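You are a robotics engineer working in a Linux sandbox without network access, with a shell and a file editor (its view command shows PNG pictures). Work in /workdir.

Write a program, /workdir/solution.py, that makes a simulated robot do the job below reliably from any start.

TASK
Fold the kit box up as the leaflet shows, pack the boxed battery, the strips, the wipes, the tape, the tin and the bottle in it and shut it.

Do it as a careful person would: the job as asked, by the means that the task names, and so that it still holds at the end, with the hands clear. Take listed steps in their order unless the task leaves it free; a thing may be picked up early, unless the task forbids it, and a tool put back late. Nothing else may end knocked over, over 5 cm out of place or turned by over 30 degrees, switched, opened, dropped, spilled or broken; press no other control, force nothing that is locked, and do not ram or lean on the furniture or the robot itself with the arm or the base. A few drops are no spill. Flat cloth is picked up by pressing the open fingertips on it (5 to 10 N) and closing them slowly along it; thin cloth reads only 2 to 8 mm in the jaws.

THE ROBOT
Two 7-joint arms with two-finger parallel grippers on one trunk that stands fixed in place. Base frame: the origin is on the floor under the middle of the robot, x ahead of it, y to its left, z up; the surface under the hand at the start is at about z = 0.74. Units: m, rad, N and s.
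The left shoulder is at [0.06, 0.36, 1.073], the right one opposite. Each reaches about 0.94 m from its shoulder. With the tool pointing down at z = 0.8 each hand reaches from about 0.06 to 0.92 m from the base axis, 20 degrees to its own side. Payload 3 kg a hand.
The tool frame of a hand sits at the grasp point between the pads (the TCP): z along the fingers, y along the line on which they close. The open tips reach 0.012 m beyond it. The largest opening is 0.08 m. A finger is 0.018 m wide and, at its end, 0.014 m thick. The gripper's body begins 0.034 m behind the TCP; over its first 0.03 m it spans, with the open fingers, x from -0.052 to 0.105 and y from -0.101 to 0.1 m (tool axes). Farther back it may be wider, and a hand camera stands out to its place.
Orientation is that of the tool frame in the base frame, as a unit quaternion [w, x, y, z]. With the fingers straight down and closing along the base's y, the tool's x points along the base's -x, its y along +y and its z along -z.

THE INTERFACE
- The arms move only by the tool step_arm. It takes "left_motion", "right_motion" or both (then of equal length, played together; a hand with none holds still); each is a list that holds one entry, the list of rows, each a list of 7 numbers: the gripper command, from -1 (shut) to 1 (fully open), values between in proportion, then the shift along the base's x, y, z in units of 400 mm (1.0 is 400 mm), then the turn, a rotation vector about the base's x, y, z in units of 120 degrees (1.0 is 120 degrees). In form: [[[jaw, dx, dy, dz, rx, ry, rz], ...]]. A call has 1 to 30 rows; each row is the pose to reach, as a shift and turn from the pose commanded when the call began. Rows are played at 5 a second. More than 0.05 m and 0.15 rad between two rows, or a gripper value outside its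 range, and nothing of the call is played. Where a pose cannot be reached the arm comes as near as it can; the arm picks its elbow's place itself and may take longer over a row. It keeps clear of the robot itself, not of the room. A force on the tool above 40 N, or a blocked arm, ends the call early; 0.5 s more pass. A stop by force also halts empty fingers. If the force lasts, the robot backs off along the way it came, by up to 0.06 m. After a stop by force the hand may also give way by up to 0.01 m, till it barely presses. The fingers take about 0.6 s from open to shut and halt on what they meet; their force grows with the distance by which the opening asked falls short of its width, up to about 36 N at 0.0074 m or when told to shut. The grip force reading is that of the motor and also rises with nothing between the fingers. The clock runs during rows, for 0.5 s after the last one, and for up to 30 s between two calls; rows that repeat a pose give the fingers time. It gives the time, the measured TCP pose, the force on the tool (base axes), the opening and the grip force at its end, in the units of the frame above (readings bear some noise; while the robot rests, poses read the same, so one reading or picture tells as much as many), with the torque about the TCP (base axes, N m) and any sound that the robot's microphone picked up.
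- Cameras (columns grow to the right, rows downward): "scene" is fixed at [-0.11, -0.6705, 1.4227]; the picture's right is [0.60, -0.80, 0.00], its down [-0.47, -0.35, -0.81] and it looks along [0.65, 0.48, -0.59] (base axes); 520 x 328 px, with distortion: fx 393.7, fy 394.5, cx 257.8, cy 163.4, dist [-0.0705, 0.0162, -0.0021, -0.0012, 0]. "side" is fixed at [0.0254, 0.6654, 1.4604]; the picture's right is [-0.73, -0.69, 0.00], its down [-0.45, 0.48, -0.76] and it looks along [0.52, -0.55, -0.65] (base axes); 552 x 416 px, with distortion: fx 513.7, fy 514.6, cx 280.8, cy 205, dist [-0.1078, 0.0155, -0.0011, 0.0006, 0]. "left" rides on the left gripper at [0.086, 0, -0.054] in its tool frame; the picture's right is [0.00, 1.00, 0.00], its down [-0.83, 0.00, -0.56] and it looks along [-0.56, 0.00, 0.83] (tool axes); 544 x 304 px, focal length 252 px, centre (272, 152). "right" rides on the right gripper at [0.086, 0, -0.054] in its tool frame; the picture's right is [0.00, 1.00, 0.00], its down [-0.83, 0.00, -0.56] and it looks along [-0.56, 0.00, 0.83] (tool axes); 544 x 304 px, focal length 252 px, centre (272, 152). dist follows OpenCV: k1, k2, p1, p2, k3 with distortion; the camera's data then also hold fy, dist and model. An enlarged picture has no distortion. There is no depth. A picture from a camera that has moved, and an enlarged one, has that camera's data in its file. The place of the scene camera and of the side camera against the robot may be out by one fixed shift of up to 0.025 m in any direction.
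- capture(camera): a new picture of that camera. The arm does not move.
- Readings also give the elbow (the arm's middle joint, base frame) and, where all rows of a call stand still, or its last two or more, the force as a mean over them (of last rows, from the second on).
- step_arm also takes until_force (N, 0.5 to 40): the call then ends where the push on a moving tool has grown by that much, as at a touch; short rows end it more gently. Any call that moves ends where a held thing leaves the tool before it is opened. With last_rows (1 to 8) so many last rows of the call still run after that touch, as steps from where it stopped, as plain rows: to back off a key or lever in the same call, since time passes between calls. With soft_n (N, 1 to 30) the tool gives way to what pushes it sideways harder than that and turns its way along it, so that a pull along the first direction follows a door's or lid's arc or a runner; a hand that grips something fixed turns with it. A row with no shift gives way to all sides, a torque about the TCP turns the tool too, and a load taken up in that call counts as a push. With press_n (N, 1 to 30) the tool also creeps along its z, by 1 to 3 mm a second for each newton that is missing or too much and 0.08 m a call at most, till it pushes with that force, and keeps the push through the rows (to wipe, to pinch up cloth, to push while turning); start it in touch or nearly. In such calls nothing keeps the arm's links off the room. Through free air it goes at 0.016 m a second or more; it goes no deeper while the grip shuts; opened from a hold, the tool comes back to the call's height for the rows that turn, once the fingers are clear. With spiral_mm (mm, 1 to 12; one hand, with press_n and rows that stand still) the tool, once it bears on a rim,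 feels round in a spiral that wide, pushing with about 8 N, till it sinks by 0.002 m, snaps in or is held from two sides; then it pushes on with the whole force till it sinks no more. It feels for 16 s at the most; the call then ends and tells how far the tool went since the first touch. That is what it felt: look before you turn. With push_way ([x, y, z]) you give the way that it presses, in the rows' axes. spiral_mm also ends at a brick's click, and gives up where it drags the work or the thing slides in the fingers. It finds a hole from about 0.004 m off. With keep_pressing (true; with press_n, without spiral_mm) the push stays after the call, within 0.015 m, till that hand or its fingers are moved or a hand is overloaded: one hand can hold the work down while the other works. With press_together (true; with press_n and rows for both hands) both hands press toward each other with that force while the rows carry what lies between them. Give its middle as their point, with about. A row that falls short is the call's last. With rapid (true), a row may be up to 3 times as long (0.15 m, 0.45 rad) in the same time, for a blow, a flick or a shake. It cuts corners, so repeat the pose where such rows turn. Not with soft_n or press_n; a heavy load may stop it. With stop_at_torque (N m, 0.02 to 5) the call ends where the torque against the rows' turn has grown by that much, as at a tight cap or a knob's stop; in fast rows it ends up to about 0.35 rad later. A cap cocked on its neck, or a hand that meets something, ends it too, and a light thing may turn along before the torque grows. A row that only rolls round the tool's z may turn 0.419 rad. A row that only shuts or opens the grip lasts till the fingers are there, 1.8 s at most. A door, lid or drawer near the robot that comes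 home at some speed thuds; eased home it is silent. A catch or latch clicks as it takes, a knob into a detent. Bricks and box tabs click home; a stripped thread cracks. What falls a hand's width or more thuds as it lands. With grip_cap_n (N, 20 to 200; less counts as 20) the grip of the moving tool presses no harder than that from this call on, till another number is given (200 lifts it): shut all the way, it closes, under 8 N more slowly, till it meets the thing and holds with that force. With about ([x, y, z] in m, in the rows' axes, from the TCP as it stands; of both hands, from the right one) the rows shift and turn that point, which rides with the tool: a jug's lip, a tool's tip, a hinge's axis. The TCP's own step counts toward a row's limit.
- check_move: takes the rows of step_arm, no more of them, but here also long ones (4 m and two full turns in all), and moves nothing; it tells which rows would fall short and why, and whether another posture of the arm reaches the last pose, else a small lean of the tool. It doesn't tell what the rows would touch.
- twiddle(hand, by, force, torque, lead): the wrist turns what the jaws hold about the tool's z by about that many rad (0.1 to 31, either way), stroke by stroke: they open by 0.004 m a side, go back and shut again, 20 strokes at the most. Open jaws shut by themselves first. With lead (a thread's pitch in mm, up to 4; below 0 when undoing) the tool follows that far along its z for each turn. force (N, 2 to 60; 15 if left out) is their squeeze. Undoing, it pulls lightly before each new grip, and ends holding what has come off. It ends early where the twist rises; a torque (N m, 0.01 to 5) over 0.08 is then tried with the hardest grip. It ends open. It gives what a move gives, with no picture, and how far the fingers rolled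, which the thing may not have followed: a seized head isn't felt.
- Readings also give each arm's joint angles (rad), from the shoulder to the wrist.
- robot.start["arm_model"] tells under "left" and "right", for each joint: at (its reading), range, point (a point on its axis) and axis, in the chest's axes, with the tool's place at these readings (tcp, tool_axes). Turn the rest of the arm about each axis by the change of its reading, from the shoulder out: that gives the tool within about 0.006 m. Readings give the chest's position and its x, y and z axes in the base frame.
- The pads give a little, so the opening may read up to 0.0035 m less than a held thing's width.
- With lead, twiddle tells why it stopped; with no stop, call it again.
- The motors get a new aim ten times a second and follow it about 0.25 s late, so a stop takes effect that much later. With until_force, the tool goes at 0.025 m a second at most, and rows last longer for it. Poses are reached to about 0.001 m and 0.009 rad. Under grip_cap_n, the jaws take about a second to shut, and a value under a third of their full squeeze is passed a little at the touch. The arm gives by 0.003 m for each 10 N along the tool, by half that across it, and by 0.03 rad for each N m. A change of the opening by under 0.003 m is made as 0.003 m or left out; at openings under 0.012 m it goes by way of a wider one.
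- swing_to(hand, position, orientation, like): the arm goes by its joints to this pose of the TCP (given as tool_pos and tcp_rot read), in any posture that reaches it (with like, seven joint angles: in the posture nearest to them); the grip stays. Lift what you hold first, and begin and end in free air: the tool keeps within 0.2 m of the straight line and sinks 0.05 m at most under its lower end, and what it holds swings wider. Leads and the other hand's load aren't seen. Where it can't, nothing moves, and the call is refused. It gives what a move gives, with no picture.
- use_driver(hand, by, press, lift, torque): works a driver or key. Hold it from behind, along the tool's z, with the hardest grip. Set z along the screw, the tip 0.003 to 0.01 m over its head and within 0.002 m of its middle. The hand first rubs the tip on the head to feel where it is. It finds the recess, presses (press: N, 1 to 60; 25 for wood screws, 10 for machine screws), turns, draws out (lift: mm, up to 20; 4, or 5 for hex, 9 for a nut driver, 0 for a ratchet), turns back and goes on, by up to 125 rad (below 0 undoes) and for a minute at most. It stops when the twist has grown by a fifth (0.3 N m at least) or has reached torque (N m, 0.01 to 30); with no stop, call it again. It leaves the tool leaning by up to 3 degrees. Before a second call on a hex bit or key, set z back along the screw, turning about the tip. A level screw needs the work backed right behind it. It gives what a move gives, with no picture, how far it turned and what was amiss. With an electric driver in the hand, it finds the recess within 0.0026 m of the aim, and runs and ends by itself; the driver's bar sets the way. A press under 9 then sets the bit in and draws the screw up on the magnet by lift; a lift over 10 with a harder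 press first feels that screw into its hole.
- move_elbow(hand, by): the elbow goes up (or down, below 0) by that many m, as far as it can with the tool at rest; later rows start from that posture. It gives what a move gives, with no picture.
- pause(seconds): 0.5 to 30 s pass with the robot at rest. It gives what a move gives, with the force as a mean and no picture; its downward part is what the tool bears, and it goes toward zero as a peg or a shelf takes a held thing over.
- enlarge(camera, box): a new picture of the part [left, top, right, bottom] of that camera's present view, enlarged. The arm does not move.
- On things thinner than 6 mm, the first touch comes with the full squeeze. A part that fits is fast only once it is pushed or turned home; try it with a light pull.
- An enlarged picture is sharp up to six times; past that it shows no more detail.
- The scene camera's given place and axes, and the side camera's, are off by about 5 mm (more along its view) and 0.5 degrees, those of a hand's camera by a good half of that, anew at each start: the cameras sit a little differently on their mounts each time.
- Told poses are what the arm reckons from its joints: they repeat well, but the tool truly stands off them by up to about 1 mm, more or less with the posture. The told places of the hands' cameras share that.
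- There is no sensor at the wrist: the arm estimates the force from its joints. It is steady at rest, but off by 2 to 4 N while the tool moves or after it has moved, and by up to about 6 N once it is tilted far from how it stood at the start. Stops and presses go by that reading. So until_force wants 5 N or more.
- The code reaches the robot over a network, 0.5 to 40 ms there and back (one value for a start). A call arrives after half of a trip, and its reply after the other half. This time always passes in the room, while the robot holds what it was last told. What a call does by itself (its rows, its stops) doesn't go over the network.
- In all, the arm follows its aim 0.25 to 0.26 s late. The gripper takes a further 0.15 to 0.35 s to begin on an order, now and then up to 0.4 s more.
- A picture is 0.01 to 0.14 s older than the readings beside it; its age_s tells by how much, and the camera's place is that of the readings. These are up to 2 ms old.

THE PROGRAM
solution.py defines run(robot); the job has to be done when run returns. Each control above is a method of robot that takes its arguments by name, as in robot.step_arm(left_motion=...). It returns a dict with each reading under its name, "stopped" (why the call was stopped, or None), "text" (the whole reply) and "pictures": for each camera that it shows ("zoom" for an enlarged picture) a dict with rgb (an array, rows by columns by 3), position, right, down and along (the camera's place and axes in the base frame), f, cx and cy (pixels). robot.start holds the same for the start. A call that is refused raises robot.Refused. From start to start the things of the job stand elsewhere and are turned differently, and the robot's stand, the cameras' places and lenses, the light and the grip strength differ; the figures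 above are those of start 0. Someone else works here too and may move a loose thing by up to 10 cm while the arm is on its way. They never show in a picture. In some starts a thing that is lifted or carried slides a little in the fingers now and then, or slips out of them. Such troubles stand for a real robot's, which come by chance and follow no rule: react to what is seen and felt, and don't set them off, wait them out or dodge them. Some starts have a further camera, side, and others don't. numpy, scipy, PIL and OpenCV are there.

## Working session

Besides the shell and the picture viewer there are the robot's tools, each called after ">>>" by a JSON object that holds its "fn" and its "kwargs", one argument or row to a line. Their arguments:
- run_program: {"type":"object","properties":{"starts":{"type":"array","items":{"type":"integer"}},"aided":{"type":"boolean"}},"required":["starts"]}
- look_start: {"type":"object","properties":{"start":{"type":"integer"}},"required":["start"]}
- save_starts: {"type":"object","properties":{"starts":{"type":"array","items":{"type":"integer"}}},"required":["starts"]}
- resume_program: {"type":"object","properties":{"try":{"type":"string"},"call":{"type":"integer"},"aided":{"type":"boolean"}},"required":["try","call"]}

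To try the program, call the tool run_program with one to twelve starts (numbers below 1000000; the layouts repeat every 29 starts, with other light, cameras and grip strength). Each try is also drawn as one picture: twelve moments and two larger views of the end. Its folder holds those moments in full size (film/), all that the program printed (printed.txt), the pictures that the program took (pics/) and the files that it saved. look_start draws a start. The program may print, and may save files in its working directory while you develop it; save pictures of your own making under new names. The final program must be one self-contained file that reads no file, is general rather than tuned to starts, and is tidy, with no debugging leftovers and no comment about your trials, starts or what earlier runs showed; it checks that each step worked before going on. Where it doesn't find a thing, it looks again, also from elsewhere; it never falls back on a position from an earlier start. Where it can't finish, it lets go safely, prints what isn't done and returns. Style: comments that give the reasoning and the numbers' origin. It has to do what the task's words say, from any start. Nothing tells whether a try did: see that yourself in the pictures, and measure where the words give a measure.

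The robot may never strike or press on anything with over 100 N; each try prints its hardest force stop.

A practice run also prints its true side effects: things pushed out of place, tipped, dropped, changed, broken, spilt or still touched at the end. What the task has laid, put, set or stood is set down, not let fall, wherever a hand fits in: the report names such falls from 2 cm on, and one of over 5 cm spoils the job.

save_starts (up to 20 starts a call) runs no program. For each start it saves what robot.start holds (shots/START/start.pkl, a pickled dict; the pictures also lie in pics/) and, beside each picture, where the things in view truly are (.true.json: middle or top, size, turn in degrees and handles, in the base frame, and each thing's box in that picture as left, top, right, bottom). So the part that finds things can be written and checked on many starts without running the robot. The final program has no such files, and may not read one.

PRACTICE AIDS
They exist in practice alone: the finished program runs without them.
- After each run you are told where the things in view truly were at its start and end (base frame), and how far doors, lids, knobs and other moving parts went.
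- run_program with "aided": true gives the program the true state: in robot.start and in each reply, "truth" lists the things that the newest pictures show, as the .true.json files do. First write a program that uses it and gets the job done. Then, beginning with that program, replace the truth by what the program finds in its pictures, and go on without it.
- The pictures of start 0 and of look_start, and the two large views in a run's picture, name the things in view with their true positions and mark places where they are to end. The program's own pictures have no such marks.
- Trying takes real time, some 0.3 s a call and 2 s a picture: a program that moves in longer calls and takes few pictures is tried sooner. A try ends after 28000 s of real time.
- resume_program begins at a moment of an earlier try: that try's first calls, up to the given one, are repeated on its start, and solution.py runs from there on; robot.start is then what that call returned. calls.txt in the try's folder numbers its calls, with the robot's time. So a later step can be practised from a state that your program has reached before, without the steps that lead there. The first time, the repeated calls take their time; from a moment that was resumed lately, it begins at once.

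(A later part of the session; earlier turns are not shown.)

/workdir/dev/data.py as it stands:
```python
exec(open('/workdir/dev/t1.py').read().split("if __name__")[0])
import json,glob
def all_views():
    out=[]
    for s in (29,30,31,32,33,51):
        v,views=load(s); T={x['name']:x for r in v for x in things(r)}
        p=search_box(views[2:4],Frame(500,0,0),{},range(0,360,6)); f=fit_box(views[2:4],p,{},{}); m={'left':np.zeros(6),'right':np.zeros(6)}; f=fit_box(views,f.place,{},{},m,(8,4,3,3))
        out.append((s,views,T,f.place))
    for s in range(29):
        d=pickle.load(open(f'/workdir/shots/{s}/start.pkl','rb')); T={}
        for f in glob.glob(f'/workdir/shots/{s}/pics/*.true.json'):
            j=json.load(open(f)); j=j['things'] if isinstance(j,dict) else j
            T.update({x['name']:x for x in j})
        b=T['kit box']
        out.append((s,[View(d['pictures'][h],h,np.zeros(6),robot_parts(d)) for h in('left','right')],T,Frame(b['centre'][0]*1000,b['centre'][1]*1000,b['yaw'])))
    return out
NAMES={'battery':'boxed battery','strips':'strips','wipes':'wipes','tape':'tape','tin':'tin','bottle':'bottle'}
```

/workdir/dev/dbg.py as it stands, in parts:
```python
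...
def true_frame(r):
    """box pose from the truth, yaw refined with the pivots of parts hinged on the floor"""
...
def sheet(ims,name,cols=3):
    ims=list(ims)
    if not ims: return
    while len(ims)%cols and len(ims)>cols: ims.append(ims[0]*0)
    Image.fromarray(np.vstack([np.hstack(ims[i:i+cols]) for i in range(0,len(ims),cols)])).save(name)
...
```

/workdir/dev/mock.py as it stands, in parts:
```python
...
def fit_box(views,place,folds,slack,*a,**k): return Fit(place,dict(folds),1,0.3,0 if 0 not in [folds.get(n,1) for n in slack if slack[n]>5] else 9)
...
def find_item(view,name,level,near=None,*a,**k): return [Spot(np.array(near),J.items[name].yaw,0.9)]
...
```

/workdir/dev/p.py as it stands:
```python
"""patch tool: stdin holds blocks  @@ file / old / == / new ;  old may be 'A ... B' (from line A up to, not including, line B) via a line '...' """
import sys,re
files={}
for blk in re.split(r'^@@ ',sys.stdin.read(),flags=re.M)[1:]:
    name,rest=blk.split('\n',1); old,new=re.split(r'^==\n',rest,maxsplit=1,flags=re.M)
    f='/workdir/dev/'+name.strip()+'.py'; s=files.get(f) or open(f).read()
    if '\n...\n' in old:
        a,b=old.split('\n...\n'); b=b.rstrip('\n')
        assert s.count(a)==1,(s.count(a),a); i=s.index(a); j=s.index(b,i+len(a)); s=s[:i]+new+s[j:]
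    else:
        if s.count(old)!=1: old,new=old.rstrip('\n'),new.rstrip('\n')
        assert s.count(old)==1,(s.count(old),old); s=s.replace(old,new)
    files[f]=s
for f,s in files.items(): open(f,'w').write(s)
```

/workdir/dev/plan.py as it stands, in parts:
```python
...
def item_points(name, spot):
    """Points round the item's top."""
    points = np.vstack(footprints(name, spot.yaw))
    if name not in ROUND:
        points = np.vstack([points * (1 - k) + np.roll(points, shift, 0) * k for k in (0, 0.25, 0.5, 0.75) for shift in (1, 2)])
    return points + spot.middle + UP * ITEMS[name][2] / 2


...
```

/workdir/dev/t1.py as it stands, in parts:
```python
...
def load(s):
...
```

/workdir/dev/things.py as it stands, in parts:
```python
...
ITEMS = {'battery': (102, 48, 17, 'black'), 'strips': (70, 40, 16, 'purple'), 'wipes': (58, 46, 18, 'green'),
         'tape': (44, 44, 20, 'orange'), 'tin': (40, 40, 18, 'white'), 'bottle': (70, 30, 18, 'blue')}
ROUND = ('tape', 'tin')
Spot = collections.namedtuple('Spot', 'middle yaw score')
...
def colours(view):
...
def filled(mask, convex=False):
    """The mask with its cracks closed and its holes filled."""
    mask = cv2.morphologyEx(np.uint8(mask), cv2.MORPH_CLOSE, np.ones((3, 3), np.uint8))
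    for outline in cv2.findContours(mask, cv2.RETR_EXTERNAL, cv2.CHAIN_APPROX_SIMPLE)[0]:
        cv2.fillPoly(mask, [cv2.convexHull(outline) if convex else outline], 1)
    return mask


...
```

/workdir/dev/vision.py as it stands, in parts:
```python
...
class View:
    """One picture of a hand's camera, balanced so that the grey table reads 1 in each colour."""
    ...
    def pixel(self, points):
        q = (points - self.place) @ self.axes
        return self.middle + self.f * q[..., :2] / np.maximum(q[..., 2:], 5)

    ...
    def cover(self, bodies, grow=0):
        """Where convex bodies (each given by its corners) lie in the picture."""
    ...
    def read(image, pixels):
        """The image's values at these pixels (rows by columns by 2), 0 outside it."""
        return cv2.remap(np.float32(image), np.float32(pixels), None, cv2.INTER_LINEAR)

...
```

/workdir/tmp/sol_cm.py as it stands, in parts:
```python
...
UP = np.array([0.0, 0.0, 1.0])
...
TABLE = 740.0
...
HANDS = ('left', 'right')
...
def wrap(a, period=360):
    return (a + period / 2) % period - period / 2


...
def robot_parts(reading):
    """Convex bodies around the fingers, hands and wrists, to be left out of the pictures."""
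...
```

View /tmp/a.png

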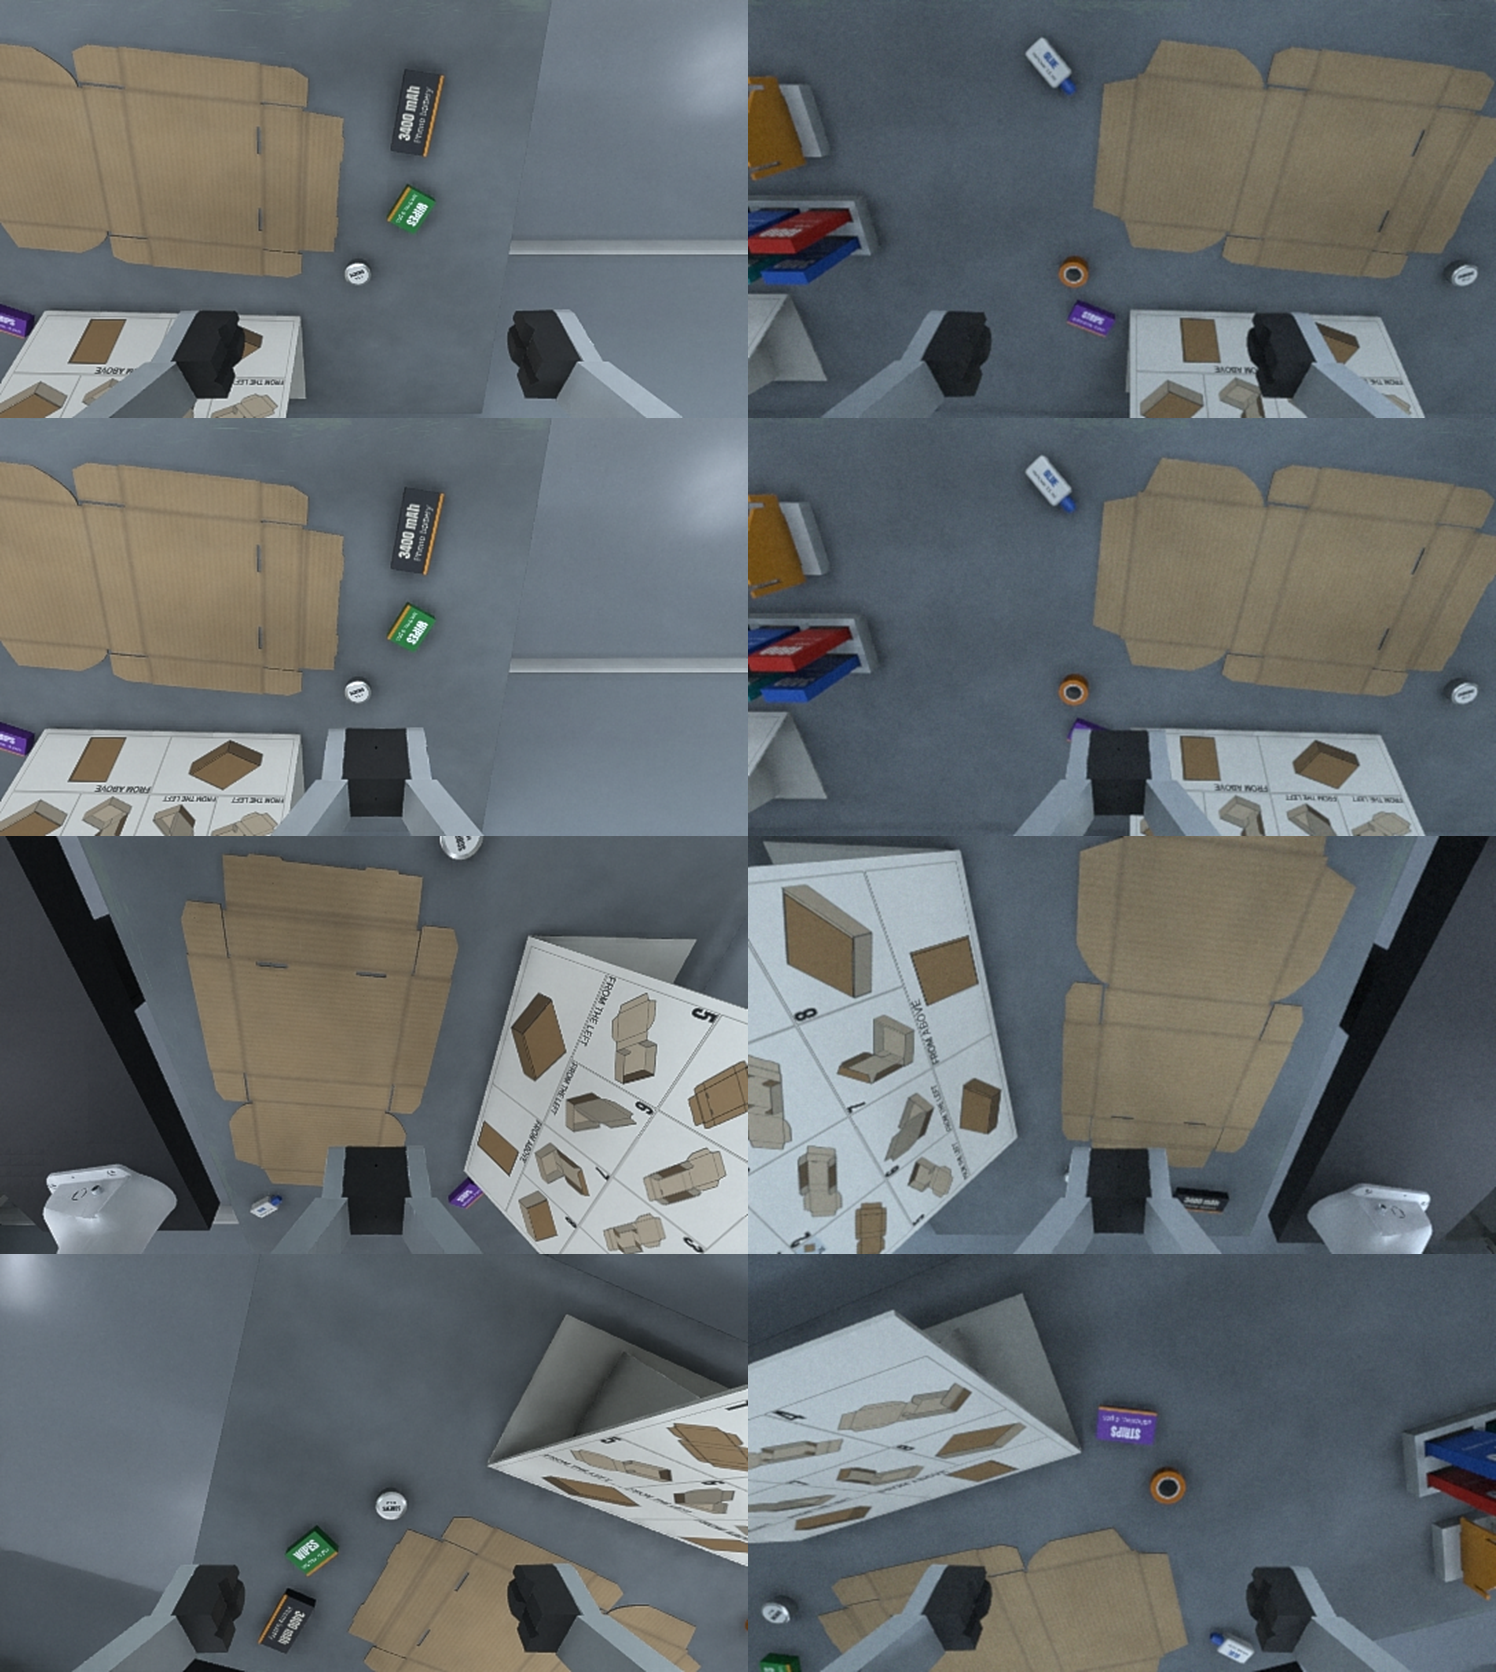

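```bash
cd /workdir; cat > dev/t14.py <<'E'
exec(open('/workdir/dev/tl.py').read())
for d in sorted(glob.glob('/workdir/runs/06[268]_start*')):
    V=pickle.load(open(d+'/views.pkl','rb')); out=[]
    for x in V:
        v=View(x['picture'],x['hand'],x['mount'],robot_parts(x['reading']))
        rgb=cv2.GaussianBlur(np.array(x['picture']['rgb'],np.float32),(0,0),0.7)
        grey=rgb[150,270]/v.rgb[150,270]
        own=rgb[v.cover(robot_parts(x['reading']))>0]; own=own[own.mean(1)>np.percentile(own.mean(1),50)]
        seed=np.median(own/own.mean(1,keepdims=True),0)
        out.append(np.r_[grey.mean(),grey/grey.mean(),seed])
    out=np.array(out); e=np.ptp(out[:,4:]/out[:,1:4],axis=1)
    print(d[-12:],len(V),'grey',np.percentile(out[:,0],[0,50,100]).round(),np.median(out[:,1:4],0).round(2),'seed',np.median(out[:,4:],0).round(2),'dev',np.percentile(e,[50,90,100]).round(2))
E
python3 dev/t14.py; sed -n 1,60p dev/t8.py; ls shots
```

```text
/062_start58 71 grey [ 72.  94. 107.] [0.94 1.02 1.04] seed [0.97 1.01 1.02] dev [0.04 0.06 0.07]
/062_start61 103 grey [ 77. 103. 120.] [0.98 1.02 1.  ] seed [1.   1.02 0.98] dev [0.03 0.08 0.17]
/062_start62 72 grey [ 90. 114. 133.] [0.93 1.02 1.05] seed [0.95 1.02 1.04] dev [0.04 0.07 0.22]
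/062_start80 60 grey [ 90. 111. 127.] [0.94 1.02 1.04] seed [0.97 1.02 1.02] dev [0.04 0.07 0.09]
/066_start87 56 grey [ 97. 114. 139.] [0.97 1.02 1.01] seed [0.98 1.02 1.  ] dev [0.04 0.05 0.07]
/066_start89 113 grey [ 92. 115. 145.] [0.98 1.02 1.  ] seed [0.99 1.02 0.99] dev [0.04 0.08 0.16]
/066_start91 134 grey [ 74. 106. 125.] [0.96 1.02 1.02] seed [0.97 1.02 1.01] dev [0.03 0.06 0.23]
/066_start97 47 grey [ 74.  94. 112.] [0.92 1.03 1.05] seed [0.97 1.02 1.01] dev [0.04 0.09 0.1 ]
068_start100 147 grey [ 77. 102. 132.] [0.97 1.03 1.  ] seed [0.99 1.03 0.98] dev [0.03 0.07 0.21]
068_start105 48 grey [ 90. 110. 129.] [0.93 1.01 1.06] seed [0.9  1.01 1.09] dev [0.09 0.48 0.48]
068_start109 78 grey [ 88. 108. 131.] [0.95 1.01 1.04] seed [0.97 1.01 1.02] dev [0.04 0.07 0.17]
068_start116 98 grey [ 80. 105. 137.] [0.93 1.   1.07] seed [0.92 1.   1.08] dev [0.04 0.08 0.23]
068_start120 113 grey [ 67.  97. 125.] [0.96 1.02 1.02] seed [0.98 1.02 1.  ] dev [0.03 0.08 0.17]
068_start126 145 grey [ 73. 102. 130.] [0.99 1.01 1.  ] seed [1.   1.01 0.99] dev [0.03 0.06 0.15]
/068_start93 77 grey [ 69. 104. 131.] [0.97 1.02 1.01] seed [0.98 1.01 1.  ] dev [0.02 0.06 0.14]
/068_start94 124 grey [ 83. 132. 165.] [0.97 1.01 1.03] seed [0.98 1.01 1.01] dev [0.03 0.08 0.19]
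exec(open('/workdir/dev/data.py').read())
exec(open('/workdir/dev/plan.py').read())
TO=['far side','near front ear','far front ear','near back ear','far back ear','front','flap','near wing','far wing','back','lid']
ims=[]; LAY={}
for s,views,T,place in all_views()[6:]:
    place=Frame(*place.origin[:2],place.yaw,abs(wrap(place.yaw))<90)
    if 'box leaflet' in T:
        x=T['box leaflet']; c=np.array(x.get('middle',x.get('centre')))[:2]*1000; a=x['yaw']+90; src='T'
    else:
        L=find_leaflet(views,place); src='v'
        if L is None: print(s,'no leaflet'); continue
        c=L.middle[:2]+L.axes[:2,0]*96.5; a=bearing(L.axes[:,0])
    f=c-heading(a)[:2]*96.5; L=Leaflet(f-heading(a+90)[:2]*224,f+heading(a+90)[:2]*224,740)
    edge=(np.round((c[0]-512-30)/50)*50+30,0)
    items={n:Spot(np.array(T[tn]['centre'])*1000,T[tn]['yaw'],1) for n,tn in NAMES.items() if tn in T}
    LAY[s]=(place.origin,place.yaw,c,a,edge,{n:tuple(v) for n,v in items.items()})
    t0=time.time(); goal,blocked,cost=plan_place(place,{'near side':80},TO,L,edge,items,True)
    print(s,src,'from',np.round(place.origin[:2]),place.yaw,'to',goal.origin[:2],goal.yaw,'edge',edge[0],blocked,'%.1f %.2fs'%(cost,time.time()-t0))
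    im=np.full((160,266,3),255,np.uint8); px=lambda P:np.int32(np.c_[(680-P[:,1])/5,(1000-P[:,0])/5]*8)
    for pl,col in((place,(200,200,200)),(goal,(200,120,0))):
        for b in solids(pl,{'near side':80}): cv2.polylines(im,[cv2.convexHull(px(b))],True,col,1,cv2.LINE_AA,3)
    for n,sp in items.items(): cv2.polylines(im,[cv2.convexHull(px(item_points(n,sp)))],True,(255,0,0) if n in blocked else (0,130,0),1,cv2.LINE_AA,3)
    cv2.polylines(im,[cv2.convexHull(px(block((0,193),(-224,224),(0,))@L.axes.T+L.middle))],True,(0,0,255),1,cv2.LINE_AA,3)
    im[int((1000-edge[0])/5)]=0; cv2.putText(im,str(s),(2,14),0,.5,(0,0,0)); ims.append(im)
sheet(ims,'/workdir/tmp/t.png',6); pickle.dump(LAY,open('/workdir/tmp/lay.pkl','wb'))
0
1
10
11
12
13
14
15
16
17
18
19
2
20
21
22
23
24
25
26
27
28
3
4
5
6
7
8
9
```

>>> {"fn": "save_starts", "kwargs": {
  "starts": [200,201,202,203,204,205,206,207,208,209,210,211,212,213,214,215,216,217,218,219]
}}

```text
shots/200: start.pkl, pics/000_scene.true.json, pics/000_right.true.json, pics/000_left.true.json, pics/000_side.true.json
shots/201: start.pkl, pics/000_scene.true.json, pics/000_right.true.json, pics/000_left.true.json, pics/000_side.true.json
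shots/202: start.pkl, pics/000_scene.true.json, pics/000_right.true.json, pics/000_left.true.json, pics/000_side.true.json
shots/203: start.pkl, pics/000_scene.true.json, pics/000_right.true.json, pics/000_left.true.json, pics/000_side.true.json
shots/204: start.pkl, pics/000_scene.true.json, pics/000_right.true.json, pics/000_left.true.json, pics/000_side.true.json
shots/205: start.pkl, pics/000_scene.true.json, pics/000_right.true.json, pics/000_left.true.json, pics/000_side.true.json
shots/206: start.pkl, pics/000_scene.true.json, pics/000_right.true.json, pics/000_left.true.json, pics/000_side.true.json
shots/207: start.pkl, pics/000_scene.true.json, pics/000_right.true.json, pics/000_left.true.json, pics/000_side.true.json
shots/208: start.pkl, pics/000_scene.true.json, pics/000_right.true.json, pics/000_left.true.json, pics/000_side.true.json
shots/209: start.pkl, pics/000_scene.true.json, pics/000_right.true.json, pics/000_left.true.json, pics/000_side.true.json
shots/210: start.pkl, pics/000_scene.true.json, pics/000_right.true.json, pics/000_left.true.json, pics/000_side.true.json
shots/211: start.pkl, pics/000_scene.true.json, pics/000_right.true.json, pics/000_left.true.json, pics/000_side.true.json
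shots/212: start.pkl, pics/000_scene.true.json, pics/000_right.true.json, pics/000_left.true.json, pics/000_side.true.json
shots/213: start.pkl, pics/000_scene.true.json, pics/000_right.true.json, pics/000_left.true.json, pics/000_side.true.json
shots/214: start.pkl, pics/000_scene.true.json, pics/000_right.true.json, pics/000_left.true.json, pics/000_side.true.json
shots/215: start.pkl, pics/000_scene.true.json, pics/000_right.true.json, pics/000_left.true.json, pics/000_side.true.json
shots/216: start.pkl, pics/000_scene.true.json, pics/000_right.true.json, pics/000_left.true.json, pics/000_side.true.json
shots/217: start.pkl, pics/000_scene.true.json, pics/000_right.true.json, pics/000_left.true.json, pics/000_side.true.json
shots/218: start.pkl, pics/000_scene.true.json, pics/000_right.true.json, pics/000_left.true.json, pics/000_side.true.json
shots/219: start.pkl, pics/000_scene.true.json, pics/000_right.true.json, pics/000_left.true.json, pics/000_side.true.json
```

>>> {"fn": "save_starts", "kwargs": {
  "starts": [220,221,222,223,224,225,226,227,228,229,230,231,232,233,234,235,236,237,238,239]
}}

```text
shots/220: start.pkl, pics/000_scene.true.json, pics/000_right.true.json, pics/000_left.true.json, pics/000_side.true.json
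shots/221: start.pkl, pics/000_scene.true.json, pics/000_right.true.json, pics/000_left.true.json, pics/000_side.true.json
shots/222: start.pkl, pics/000_scene.true.json, pics/000_right.true.json, pics/000_left.true.json, pics/000_side.true.json
shots/223: start.pkl, pics/000_scene.true.json, pics/000_right.true.json, pics/000_left.true.json, pics/000_side.true.json
shots/224: start.pkl, pics/000_scene.true.json, pics/000_right.true.json, pics/000_left.true.json, pics/000_side.true.json
shots/225: start.pkl, pics/000_scene.true.json, pics/000_right.true.json, pics/000_left.true.json, pics/000_side.true.json
shots/226: start.pkl, pics/000_scene.true.json, pics/000_right.true.json, pics/000_left.true.json, pics/000_side.true.json
shots/227: start.pkl, pics/000_scene.true.json, pics/000_right.true.json, pics/000_left.true.json, pics/000_side.true.json
shots/228: start.pkl, pics/000_scene.true.json, pics/000_right.true.json, pics/000_left.true.json, pics/000_side.true.json
shots/229: start.pkl, pics/000_scene.true.json, pics/000_right.true.json, pics/000_left.true.json, pics/000_side.true.json
shots/230: start.pkl, pics/000_scene.true.json, pics/000_right.true.json, pics/000_left.true.json, pics/000_side.true.json
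shots/231: start.pkl, pics/000_scene.true.json, pics/000_right.true.json, pics/000_left.true.json, pics/000_side.true.json
shots/232: start.pkl, pics/000_scene.true.json, pics/000_right.true.json, pics/000_left.true.json, pics/000_side.true.json
shots/233: start.pkl, pics/000_scene.true.json, pics/000_right.true.json, pics/000_left.true.json, pics/000_side.true.json
shots/234: start.pkl, pics/000_scene.true.json, pics/000_right.true.json, pics/000_left.true.json, pics/000_side.true.json
shots/235: start.pkl, pics/000_scene.true.json, pics/000_right.true.json, pics/000_left.true.json, pics/000_side.true.json
shots/236: start.pkl, pics/000_scene.true.json, pics/000_right.true.json, pics/000_left.true.json, pics/000_side.true.json
shots/237: start.pkl, pics/000_scene.true.json, pics/000_right.true.json, pics/000_left.true.json, pics/000_side.true.json
shots/238: start.pkl, pics/000_scene.true.json, pics/000_right.true.json, pics/000_left.true.json, pics/000_side.true.json
shots/239: start.pkl, pics/000_scene.true.json, pics/000_right.true.json, pics/000_left.true.json, pics/000_side.true.json
```

>>> {"fn": "save_starts", "kwargs": {
  "starts": [240,241,242,243,244,245,246,247,248,249,250,251,252,253,254,255,256,257,258,259]
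}}

```text
shots/240: start.pkl, pics/000_scene.true.json, pics/000_right.true.json, pics/000_left.true.json, pics/000_side.true.json
shots/241: start.pkl, pics/000_scene.true.json, pics/000_right.true.json, pics/000_left.true.json, pics/000_side.true.json
shots/242: start.pkl, pics/000_scene.true.json, pics/000_right.true.json, pics/000_left.true.json, pics/000_side.true.json
shots/243: start.pkl, pics/000_scene.true.json, pics/000_right.true.json, pics/000_left.true.json, pics/000_side.true.json
shots/244: start.pkl, pics/000_scene.true.json, pics/000_right.true.json, pics/000_left.true.json, pics/000_side.true.json
shots/245: start.pkl, pics/000_scene.true.json, pics/000_right.true.json, pics/000_left.true.json, pics/000_side.true.json
shots/246: start.pkl, pics/000_scene.true.json, pics/000_right.true.json, pics/000_left.true.json, pics/000_side.true.json
shots/247: start.pkl, pics/000_scene.true.json, pics/000_right.true.json, pics/000_left.true.json, pics/000_side.true.json
shots/248: start.pkl, pics/000_scene.true.json, pics/000_right.true.json, pics/000_left.true.json, pics/000_side.true.json
shots/249: start.pkl, pics/000_scene.true.json, pics/000_right.true.json, pics/000_left.true.json, pics/000_side.true.json
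shots/250: start.pkl, pics/000_scene.true.json, pics/000_right.true.json, pics/000_left.true.json, pics/000_side.true.json
shots/251: start.pkl, pics/000_scene.true.json, pics/000_right.true.json, pics/000_left.true.json, pics/000_side.true.json
shots/252: start.pkl, pics/000_scene.true.json, pics/000_right.true.json, pics/000_left.true.json, pics/000_side.true.json
shots/253: start.pkl, pics/000_scene.true.json, pics/000_right.true.json, pics/000_left.true.json, pics/000_side.true.json
shots/254: start.pkl, pics/000_scene.true.json, pics/000_right.true.json, pics/000_left.true.json, pics/000_side.true.json
shots/255: start.pkl, pics/000_scene.true.json, pics/000_right.true.json, pics/000_left.true.json, pics/000_side.true.json
shots/256: start.pkl, pics/000_scene.true.json, pics/000_right.true.json, pics/000_left.true.json, pics/000_side.true.json
shots/257: start.pkl, pics/000_scene.true.json, pics/000_right.true.json, pics/000_left.true.json, pics/000_side.true.json
shots/258: start.pkl, pics/000_scene.true.json, pics/000_right.true.json, pics/000_left.true.json, pics/000_side.true.json
shots/259: start.pkl, pics/000_scene.true.json, pics/000_right.true.json, pics/000_left.true.json, pics/000_side.true.json
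```

```bash
cd /workdir; python3 dev/p.py <<'E'
@@ vision
        pixels, grey = rgb[::3, ::3][self.free[::3, ::3]], np.ones(3, np.float32)
        pixels = pixels[(pixels.mean(1) > 50) & (pixels.mean(1) < 175)]
        for spread in (0.25, 0.15):
            plain = pixels[np.ptp(pixels / grey, axis=1) < spread * (pixels / grey).mean(1)]
            grey = np.median(plain, 0) if len(plain) > 50 else np.float32([110, 110, 110])
==
        # The grey fingers give the light's cast roughly: their cooler half, as card close by tints them.
        own, pixels = rgb[::2, ::2][~self.free[::2, ::2]], rgb[::3, ::3][self.free[::3, ::3]]
        own, pixels = own[own.mean(1) >= np.median(own.mean(1))], pixels[(pixels.mean(1) > 45) & (pixels.mean(1) < 190)]
        own = own / own.mean(1, keepdims=True)
        grey = 110 * np.median(own[own[:, 0] - own[:, 2] <= np.median(own[:, 0] - own[:, 2])], 0)
        for spread in (0.2, 0.15):
            plain = pixels[np.ptp(pixels / grey, axis=1) < spread * (pixels / grey).mean(1)]
            grey = np.median(plain, 0) if len(plain) > 50 else grey
E
python3 dev/t14.py | cut -c1-140; python3 -c "
import json; d=json.load(open('/workdir/shots/200/pics/000_left.true.json')); print(type(d), (d if isinstance(d,list) else d['things'])[:3])"
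cat > dev/t15.py <<'E'
exec(open('/workdir/dev/tl.py').read())
import json
from multiprocessing import Pool
NAMES={n:('boxed battery' if n=='battery' else n) for n in ITEMS}
def one(s):
    d=pickle.load(open(f'/workdir/shots/{s}/start.pkl','rb')); views=[]; out=[]; ALL={}; sc=[]
    for c in d['pictures']:
        t=json.load(open(f'/workdir/shots/{s}/pics/000_{c}.true.json')); ALL.update({x['name']:x for x in (t if isinstance(t,list) else t['things'])})
    for h in HANDS:
        v=View(d['pictures'][h],h,np.zeros(6),robot_parts(d)); views.append(v)
        for n,tn in NAMES.items():
            if tn not in ALL: continue
            c=np.array(ALL[tn]['centre'])*1000; px=v.pixel(item_points(n,Spot(c,ALL[tn]['yaw'],1)))
            vis=(v.read(cv2.erode(np.uint8(v.free),np.ones((7,7),np.uint8),borderValue=0),px[None])>.99).all()
            sp=find_item(v,n,TABLE); good=[x for x in sp if np.linalg.norm(x.middle-c)<12]; bad=[x for x in sp if np.linalg.norm(x.middle-c)>30 and x.score>.6 and x.middle[0]>300 and x.middle[0]<850 and abs(x.middle[1])<700]
            if vis: sc.append((n,good[0].score if good else 0))
            if vis and (not good or good[0].score<.72): out.append(f'{h[0]}:{n} {good[0].score if good else 0:.2f}')
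            if bad: out.append(f'{h[0]}:FALSE {n} {bad[0].score:.2f} {bad[0].middle[:2].round()}')
    T=true_frame({'truth':list(ALL.values())}); f=fit_box(views,T,{},{},{h:np.zeros(6) for h in HANDS},(8,4,3,3))
    if f.share<.93: out.append(f'share {f.share:.2f}')
    return s,out,sc
if __name__=='__main__':
    R=Pool(4).map(one,list(range(29))+list(range(200,260)))
    for s,o,_ in R:
        if o: print(s,o)
    for n in ITEMS: print(n,np.percentile([b for _,_,sc in R for a,b in sc if a==n],[0,5,50]).round(2),len([b for _,_,sc in R for a,b in sc if a==n]))
E
nproc; time python3 dev/t15.py
```

```text
/062_start58 71 grey [ 72.  94. 110.] [0.94 1.02 1.04] seed [0.97 1.01 1.02] dev [0.04 0.06 0.07]
/062_start61 103 grey [ 77. 103. 120.] [0.98 1.02 1.  ] seed [1.   1.02 0.98] dev [0.03 0.08 0.17]
/062_start62 72 grey [ 91. 114. 133.] [0.93 1.02 1.05] seed [0.95 1.02 1.04] dev [0.04 0.07 0.22]
/062_start80 60 grey [ 90. 111. 127.] [0.94 1.02 1.04] seed [0.97 1.02 1.02] dev [0.04 0.07 0.09]
/066_start87 56 grey [ 97. 114. 139.] [0.96 1.02 1.01] seed [0.98 1.02 1.  ] dev [0.04 0.05 0.07]
/066_start89 113 grey [ 91. 115. 153.] [0.98 1.02 1.  ] seed [0.99 1.02 0.99] dev [0.04 0.08 0.16]
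/066_start91 134 grey [ 74. 106. 129.] [0.96 1.02 1.02] seed [0.97 1.02 1.01] dev [0.03 0.06 0.23]
/066_start97 47 grey [ 74.  93. 112.] [0.92 1.03 1.05] seed [0.97 1.02 1.01] dev [0.04 0.09 0.1 ]
068_start100 147 grey [ 75. 102. 139.] [0.97 1.03 1.  ] seed [0.99 1.03 0.98] dev [0.03 0.08 0.21]
068_start105 48 grey [ 81.  96. 120.] [0.89 1.   1.11] seed [0.9  1.01 1.09] dev [0.04 0.05 0.05]
068_start109 78 grey [ 88. 108. 132.] [0.95 1.01 1.04] seed [0.97 1.01 1.02] dev [0.04 0.07 0.18]
068_start116 98 grey [ 85. 105. 131.] [0.88 1.01 1.11] seed [0.92 1.   1.08] dev [0.04 0.07 0.16]
068_start120 113 grey [ 66.  96. 133.] [0.96 1.02 1.02] seed [0.98 1.02 1.  ] dev [0.03 0.08 0.17]
068_start126 145 grey [ 73. 102. 144.] [0.99 1.01 1.  ] seed [1.   1.01 0.99] dev [0.03 0.06 0.15]
/068_start93 77 grey [ 69. 104. 131.] [0.97 1.02 1.01] seed [0.98 1.01 1.  ] dev [0.03 0.06 0.14]
/068_start94 124 grey [ 82. 132. 172.] [0.97 1.01 1.03] seed [0.98 1.01 1.01] dev [0.03 0.08 0.18]
<class 'dict'> [{'name': 'kit box', 'centre': [0.502, -0.076, 0.741], 'size': [0.213, 0.178, 0.003], 'yaw': -176.0, 'tilt': 0, 'foot_top_z': [0.74, 0.743], 'box': [0, 0, 133, 76]}, {'name': 'boxed battery', 'centre': [0.571, 0.306, 0.748], 'size': [0.102, 0.048, 0.017], 'yaw': 74.0, 'tilt': 0, 'foot_top_z': [0.74, 0.757], 'box': [322, 0, 427, 73]}, {'name': 'kit box inside', 'top': [0.502, -0.078, 0.743], 'size': [0.186, 0.141], 'yaw': -176.0}]
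2
15 ['r:FALSE tin 0.62 [ 835. -194.]']
17 ['l:tin 0.00']
24 ['l:battery 0.72']
209 ['l:FALSE battery 0.62 [779. 130.]']
211 ['l:wipes 0.69']
227 ['l:battery 0.63', 'r:battery 0.00']
240 ['l:wipes 0.61']
256 ['r:battery 0.67']
258 ['l:strips 0.57']
battery [0.   0.66 0.93] 34
strips [0.57 0.81 0.89] 65
wipes [0.61 0.74 0.89] 67
tape [0.85 0.9  0.92] 44
tin [0.   0.76 0.82] 58
bottle [0.9  0.91 0.93] 57
real	0m14.609s
user	0m27.231s
sys	0m0.923s
```

```bash
cd /workdir; cat > dev/t16.py <<'E'
exec(open('/workdir/dev/tl.py').read())
import json
ims=[]
for a in sys.argv[1:]:
    s,h,n=a.split(':'); h={'l':'left','r':'right'}[h]
    d=pickle.load(open(f'/workdir/shots/{s}/start.pkl','rb')); ALL={}
    for c in d['pictures']: ALL.update({x['name']:x for x in json.load(open(f'/workdir/shots/{s}/pics/000_{c}.true.json'))['things']})
    v=View(d['pictures'][h],h,np.zeros(6),robot_parts(d)); c=np.array(ALL['boxed battery' if n=='battery' else n]['centre'])*1000
    x,y=v.pixel(c); M=np.float32([[2.5,0,125-2.5*x],[0,2.5,125-2.5*y]]); has=colours(v)
    im=cv2.warpAffine(np.uint8(np.clip(v.rgb*110,0,255)),M,(250,250)); key=ITEMS[n][3]
    m=cv2.warpAffine(np.uint8(np.dstack([has[key],has['white']|has['orange'],has['dark']])*255),M,(250,250),flags=0)
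    cv2.putText(im,a,(2,14),0,.5,(255,0,0)); ims.append(np.vstack([im,m]))
    px=v.pixel(item_points(n,Spot(c,ALL['boxed battery' if n=='battery' else n]['yaw'],1))*.75+.25*(c+UP*9))
    print(a,np.percentile([v.read(v.rgb[...,k],px[None]) for k in range(3)],[25,50],axis=(1,2)).round(2).tolist())
sheet(ims,'/tmp/a.png',7)
E
python3 dev/t16.py 17:l:tin 227:l:battery 227:r:battery 256:r:battery 240:l:wipes 211:l:wipes 258:l:strips
```

```text
17:l:tin [[0.97, 0.97, 0.96], [1.06, 1.02, 1.01]]
227:l:battery [[0.65, 0.61, 0.51], [0.88, 0.74, 0.61]]
227:r:battery [[0.68, 0.63, 0.56], [1.15, 1.0, 0.87]]
256:r:battery [[0.75, 0.69, 0.67], [1.17, 0.95, 0.76]]
240:l:wipes [[0.68, 0.93, 0.37], [0.98, 1.08, 0.54]]
211:l:wipes [[0.72, 1.08, 0.63], [0.78, 1.18, 0.73]]
258:l:strips [[1.1, 0.73, 1.22], [1.16, 0.87, 1.35]]
```

View /tmp/a.png

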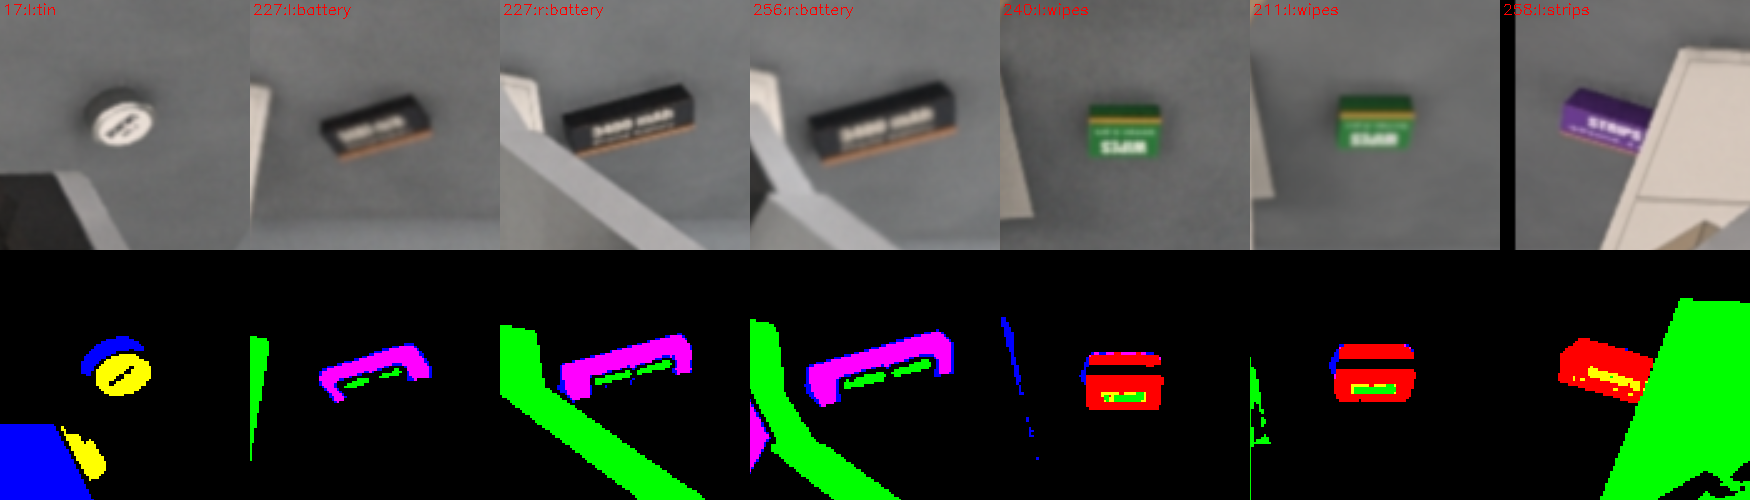

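```bash
cd /workdir; cat > dev/t17.py <<'E'
exec(open('/workdir/dev/tl.py').read())
from multiprocessing import Pool
NAMES={n:('boxed battery' if n=='battery' else n) for n in ITEMS}
def one(d):
    V=pickle.load(open(d+'/views.pkl','rb')); sc=[]
    for x in V[:12]+V[12::3]:
        T={t['name']:t for t in x['truth']}; v=View(x['picture'],x['hand'],x['mount'],robot_parts(x['reading']))
        for n,tn in NAMES.items():
            if tn not in T: continue
            c=np.array(T[tn]['centre'])*1000; px=v.pixel(item_points(n,Spot(c,T[tn]['yaw'],1)))
            if c[2]>755 or not (v.read(cv2.erode(np.uint8(v.free),np.ones((7,7),np.uint8),borderValue=0),px[None])>.99).all(): continue
            good=[s for s in find_item(v,n,c[2]-ITEMS[n][2]/2,c,30) if np.linalg.norm(s.middle-c)<15]
            sc.append((d[-12:],x['n'],n,good[0].score if good else 0,np.linalg.norm(good[0].middle-c) if good else 15,abs(wrap(good[0].yaw-T[tn]['yaw'],180))*(n not in ROUND) if good else 0))
    return sc
if __name__=='__main__':
    R=sum(Pool(2).map(one,sorted(glob.glob('/workdir/runs/06[68]_start*'))),[])
    for n in ITEMS:
        a=np.array([r[3:] for r in R if r[2]==n]); g=a[a[:,0]>.62]
        print(n,len(a),'score',np.percentile(a[:,0],[5,15,50]).round(2),'n>.7',(a[:,0]>.7).sum(),'err',np.percentile(g[:,1],[50,95,100]).round(1),'yaw',np.percentile(g[:,2],[50,95,100]).round(1))
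E
python3 dev/t17.py; python3 dev/p.py <<'E'
@@ things
    mask = cv2.morphologyEx(np.uint8(mask), cv2.MORPH_CLOSE, np.ones((3, 3), np.uint8))
==
    mask = cv2.morphologyEx(np.uint8(mask), cv2.MORPH_CLOSE, np.ones((3 + 2 * convex,) * 2, np.uint8))
@@ things
    seeds = filled(main, convex=name == 'tape')
==
    seeds = filled(main, convex=key in ('orange', 'purple', 'green', 'dark'))
E
python3 dev/t17.py; python3 dev/t15.py
```

```text
battery 111 score [0.63 0.75 0.91] n>.7 103 err [ 2.4  6.7 11.1] yaw [1.  1.8 4. ]
strips 137 score [0.74 0.82 0.89] n>.7 131 err [ 2.6  7.5 10.6] yaw [1. 3. 5.]
wipes 124 score [0.6  0.71 0.83] n>.7 108 err [3.1 6.8 7.9] yaw [1. 4. 7.]
tape 131 score [0.54 0.82 0.9 ] n>.7 119 err [ 1.9  6.7 14.9] yaw [0. 0. 0.]
tin 157 score [0.32 0.74 0.82] n>.7 143 err [ 2.8  7.9 11.2] yaw [0. 0. 0.]
bottle 131 score [0.43 0.88 0.93] n>.7 122 err [2.5 7.  9.4] yaw [2. 6. 8.]
battery 111 score [0.61 0.75 0.9 ] n>.7 100 err [ 2.5  6.9 10.6] yaw [1.  1.8 4. ]
strips 137 score [0.73 0.78 0.87] n>.7 131 err [ 2.7  6.4 14.3] yaw [1. 3. 4.]
wipes 124 score [0.62 0.75 0.85] n>.7 110 err [3.  6.7 8.2] yaw [ 1.   4.2 10. ]
tape 131 score [0.54 0.81 0.9 ] n>.7 120 err [ 1.9  6.6 14.9] yaw [0. 0. 0.]
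tin 157 score [0.32 0.74 0.82] n>.7 143 err [ 2.8  7.9 11.2] yaw [0. 0. 0.]
bottle 131 score [0.43 0.88 0.93] n>.7 122 err [2.5 7.  9.4] yaw [2. 6. 8.]
15 ['r:FALSE tin 0.62 [ 835. -194.]']
17 ['l:tin 0.00']
209 ['l:FALSE battery 0.70 [780. 130.]']
227 ['r:battery 0.00']
258 ['l:strips 0.55']
battery [0.   0.78 0.93] 34
strips [0.55 0.82 0.89] 65
wipes [0.74 0.82 0.88] 67
tape [0.85 0.9  0.92] 44
tin [0.   0.76 0.82] 58
bottle [0.9  0.91 0.93] 57
```

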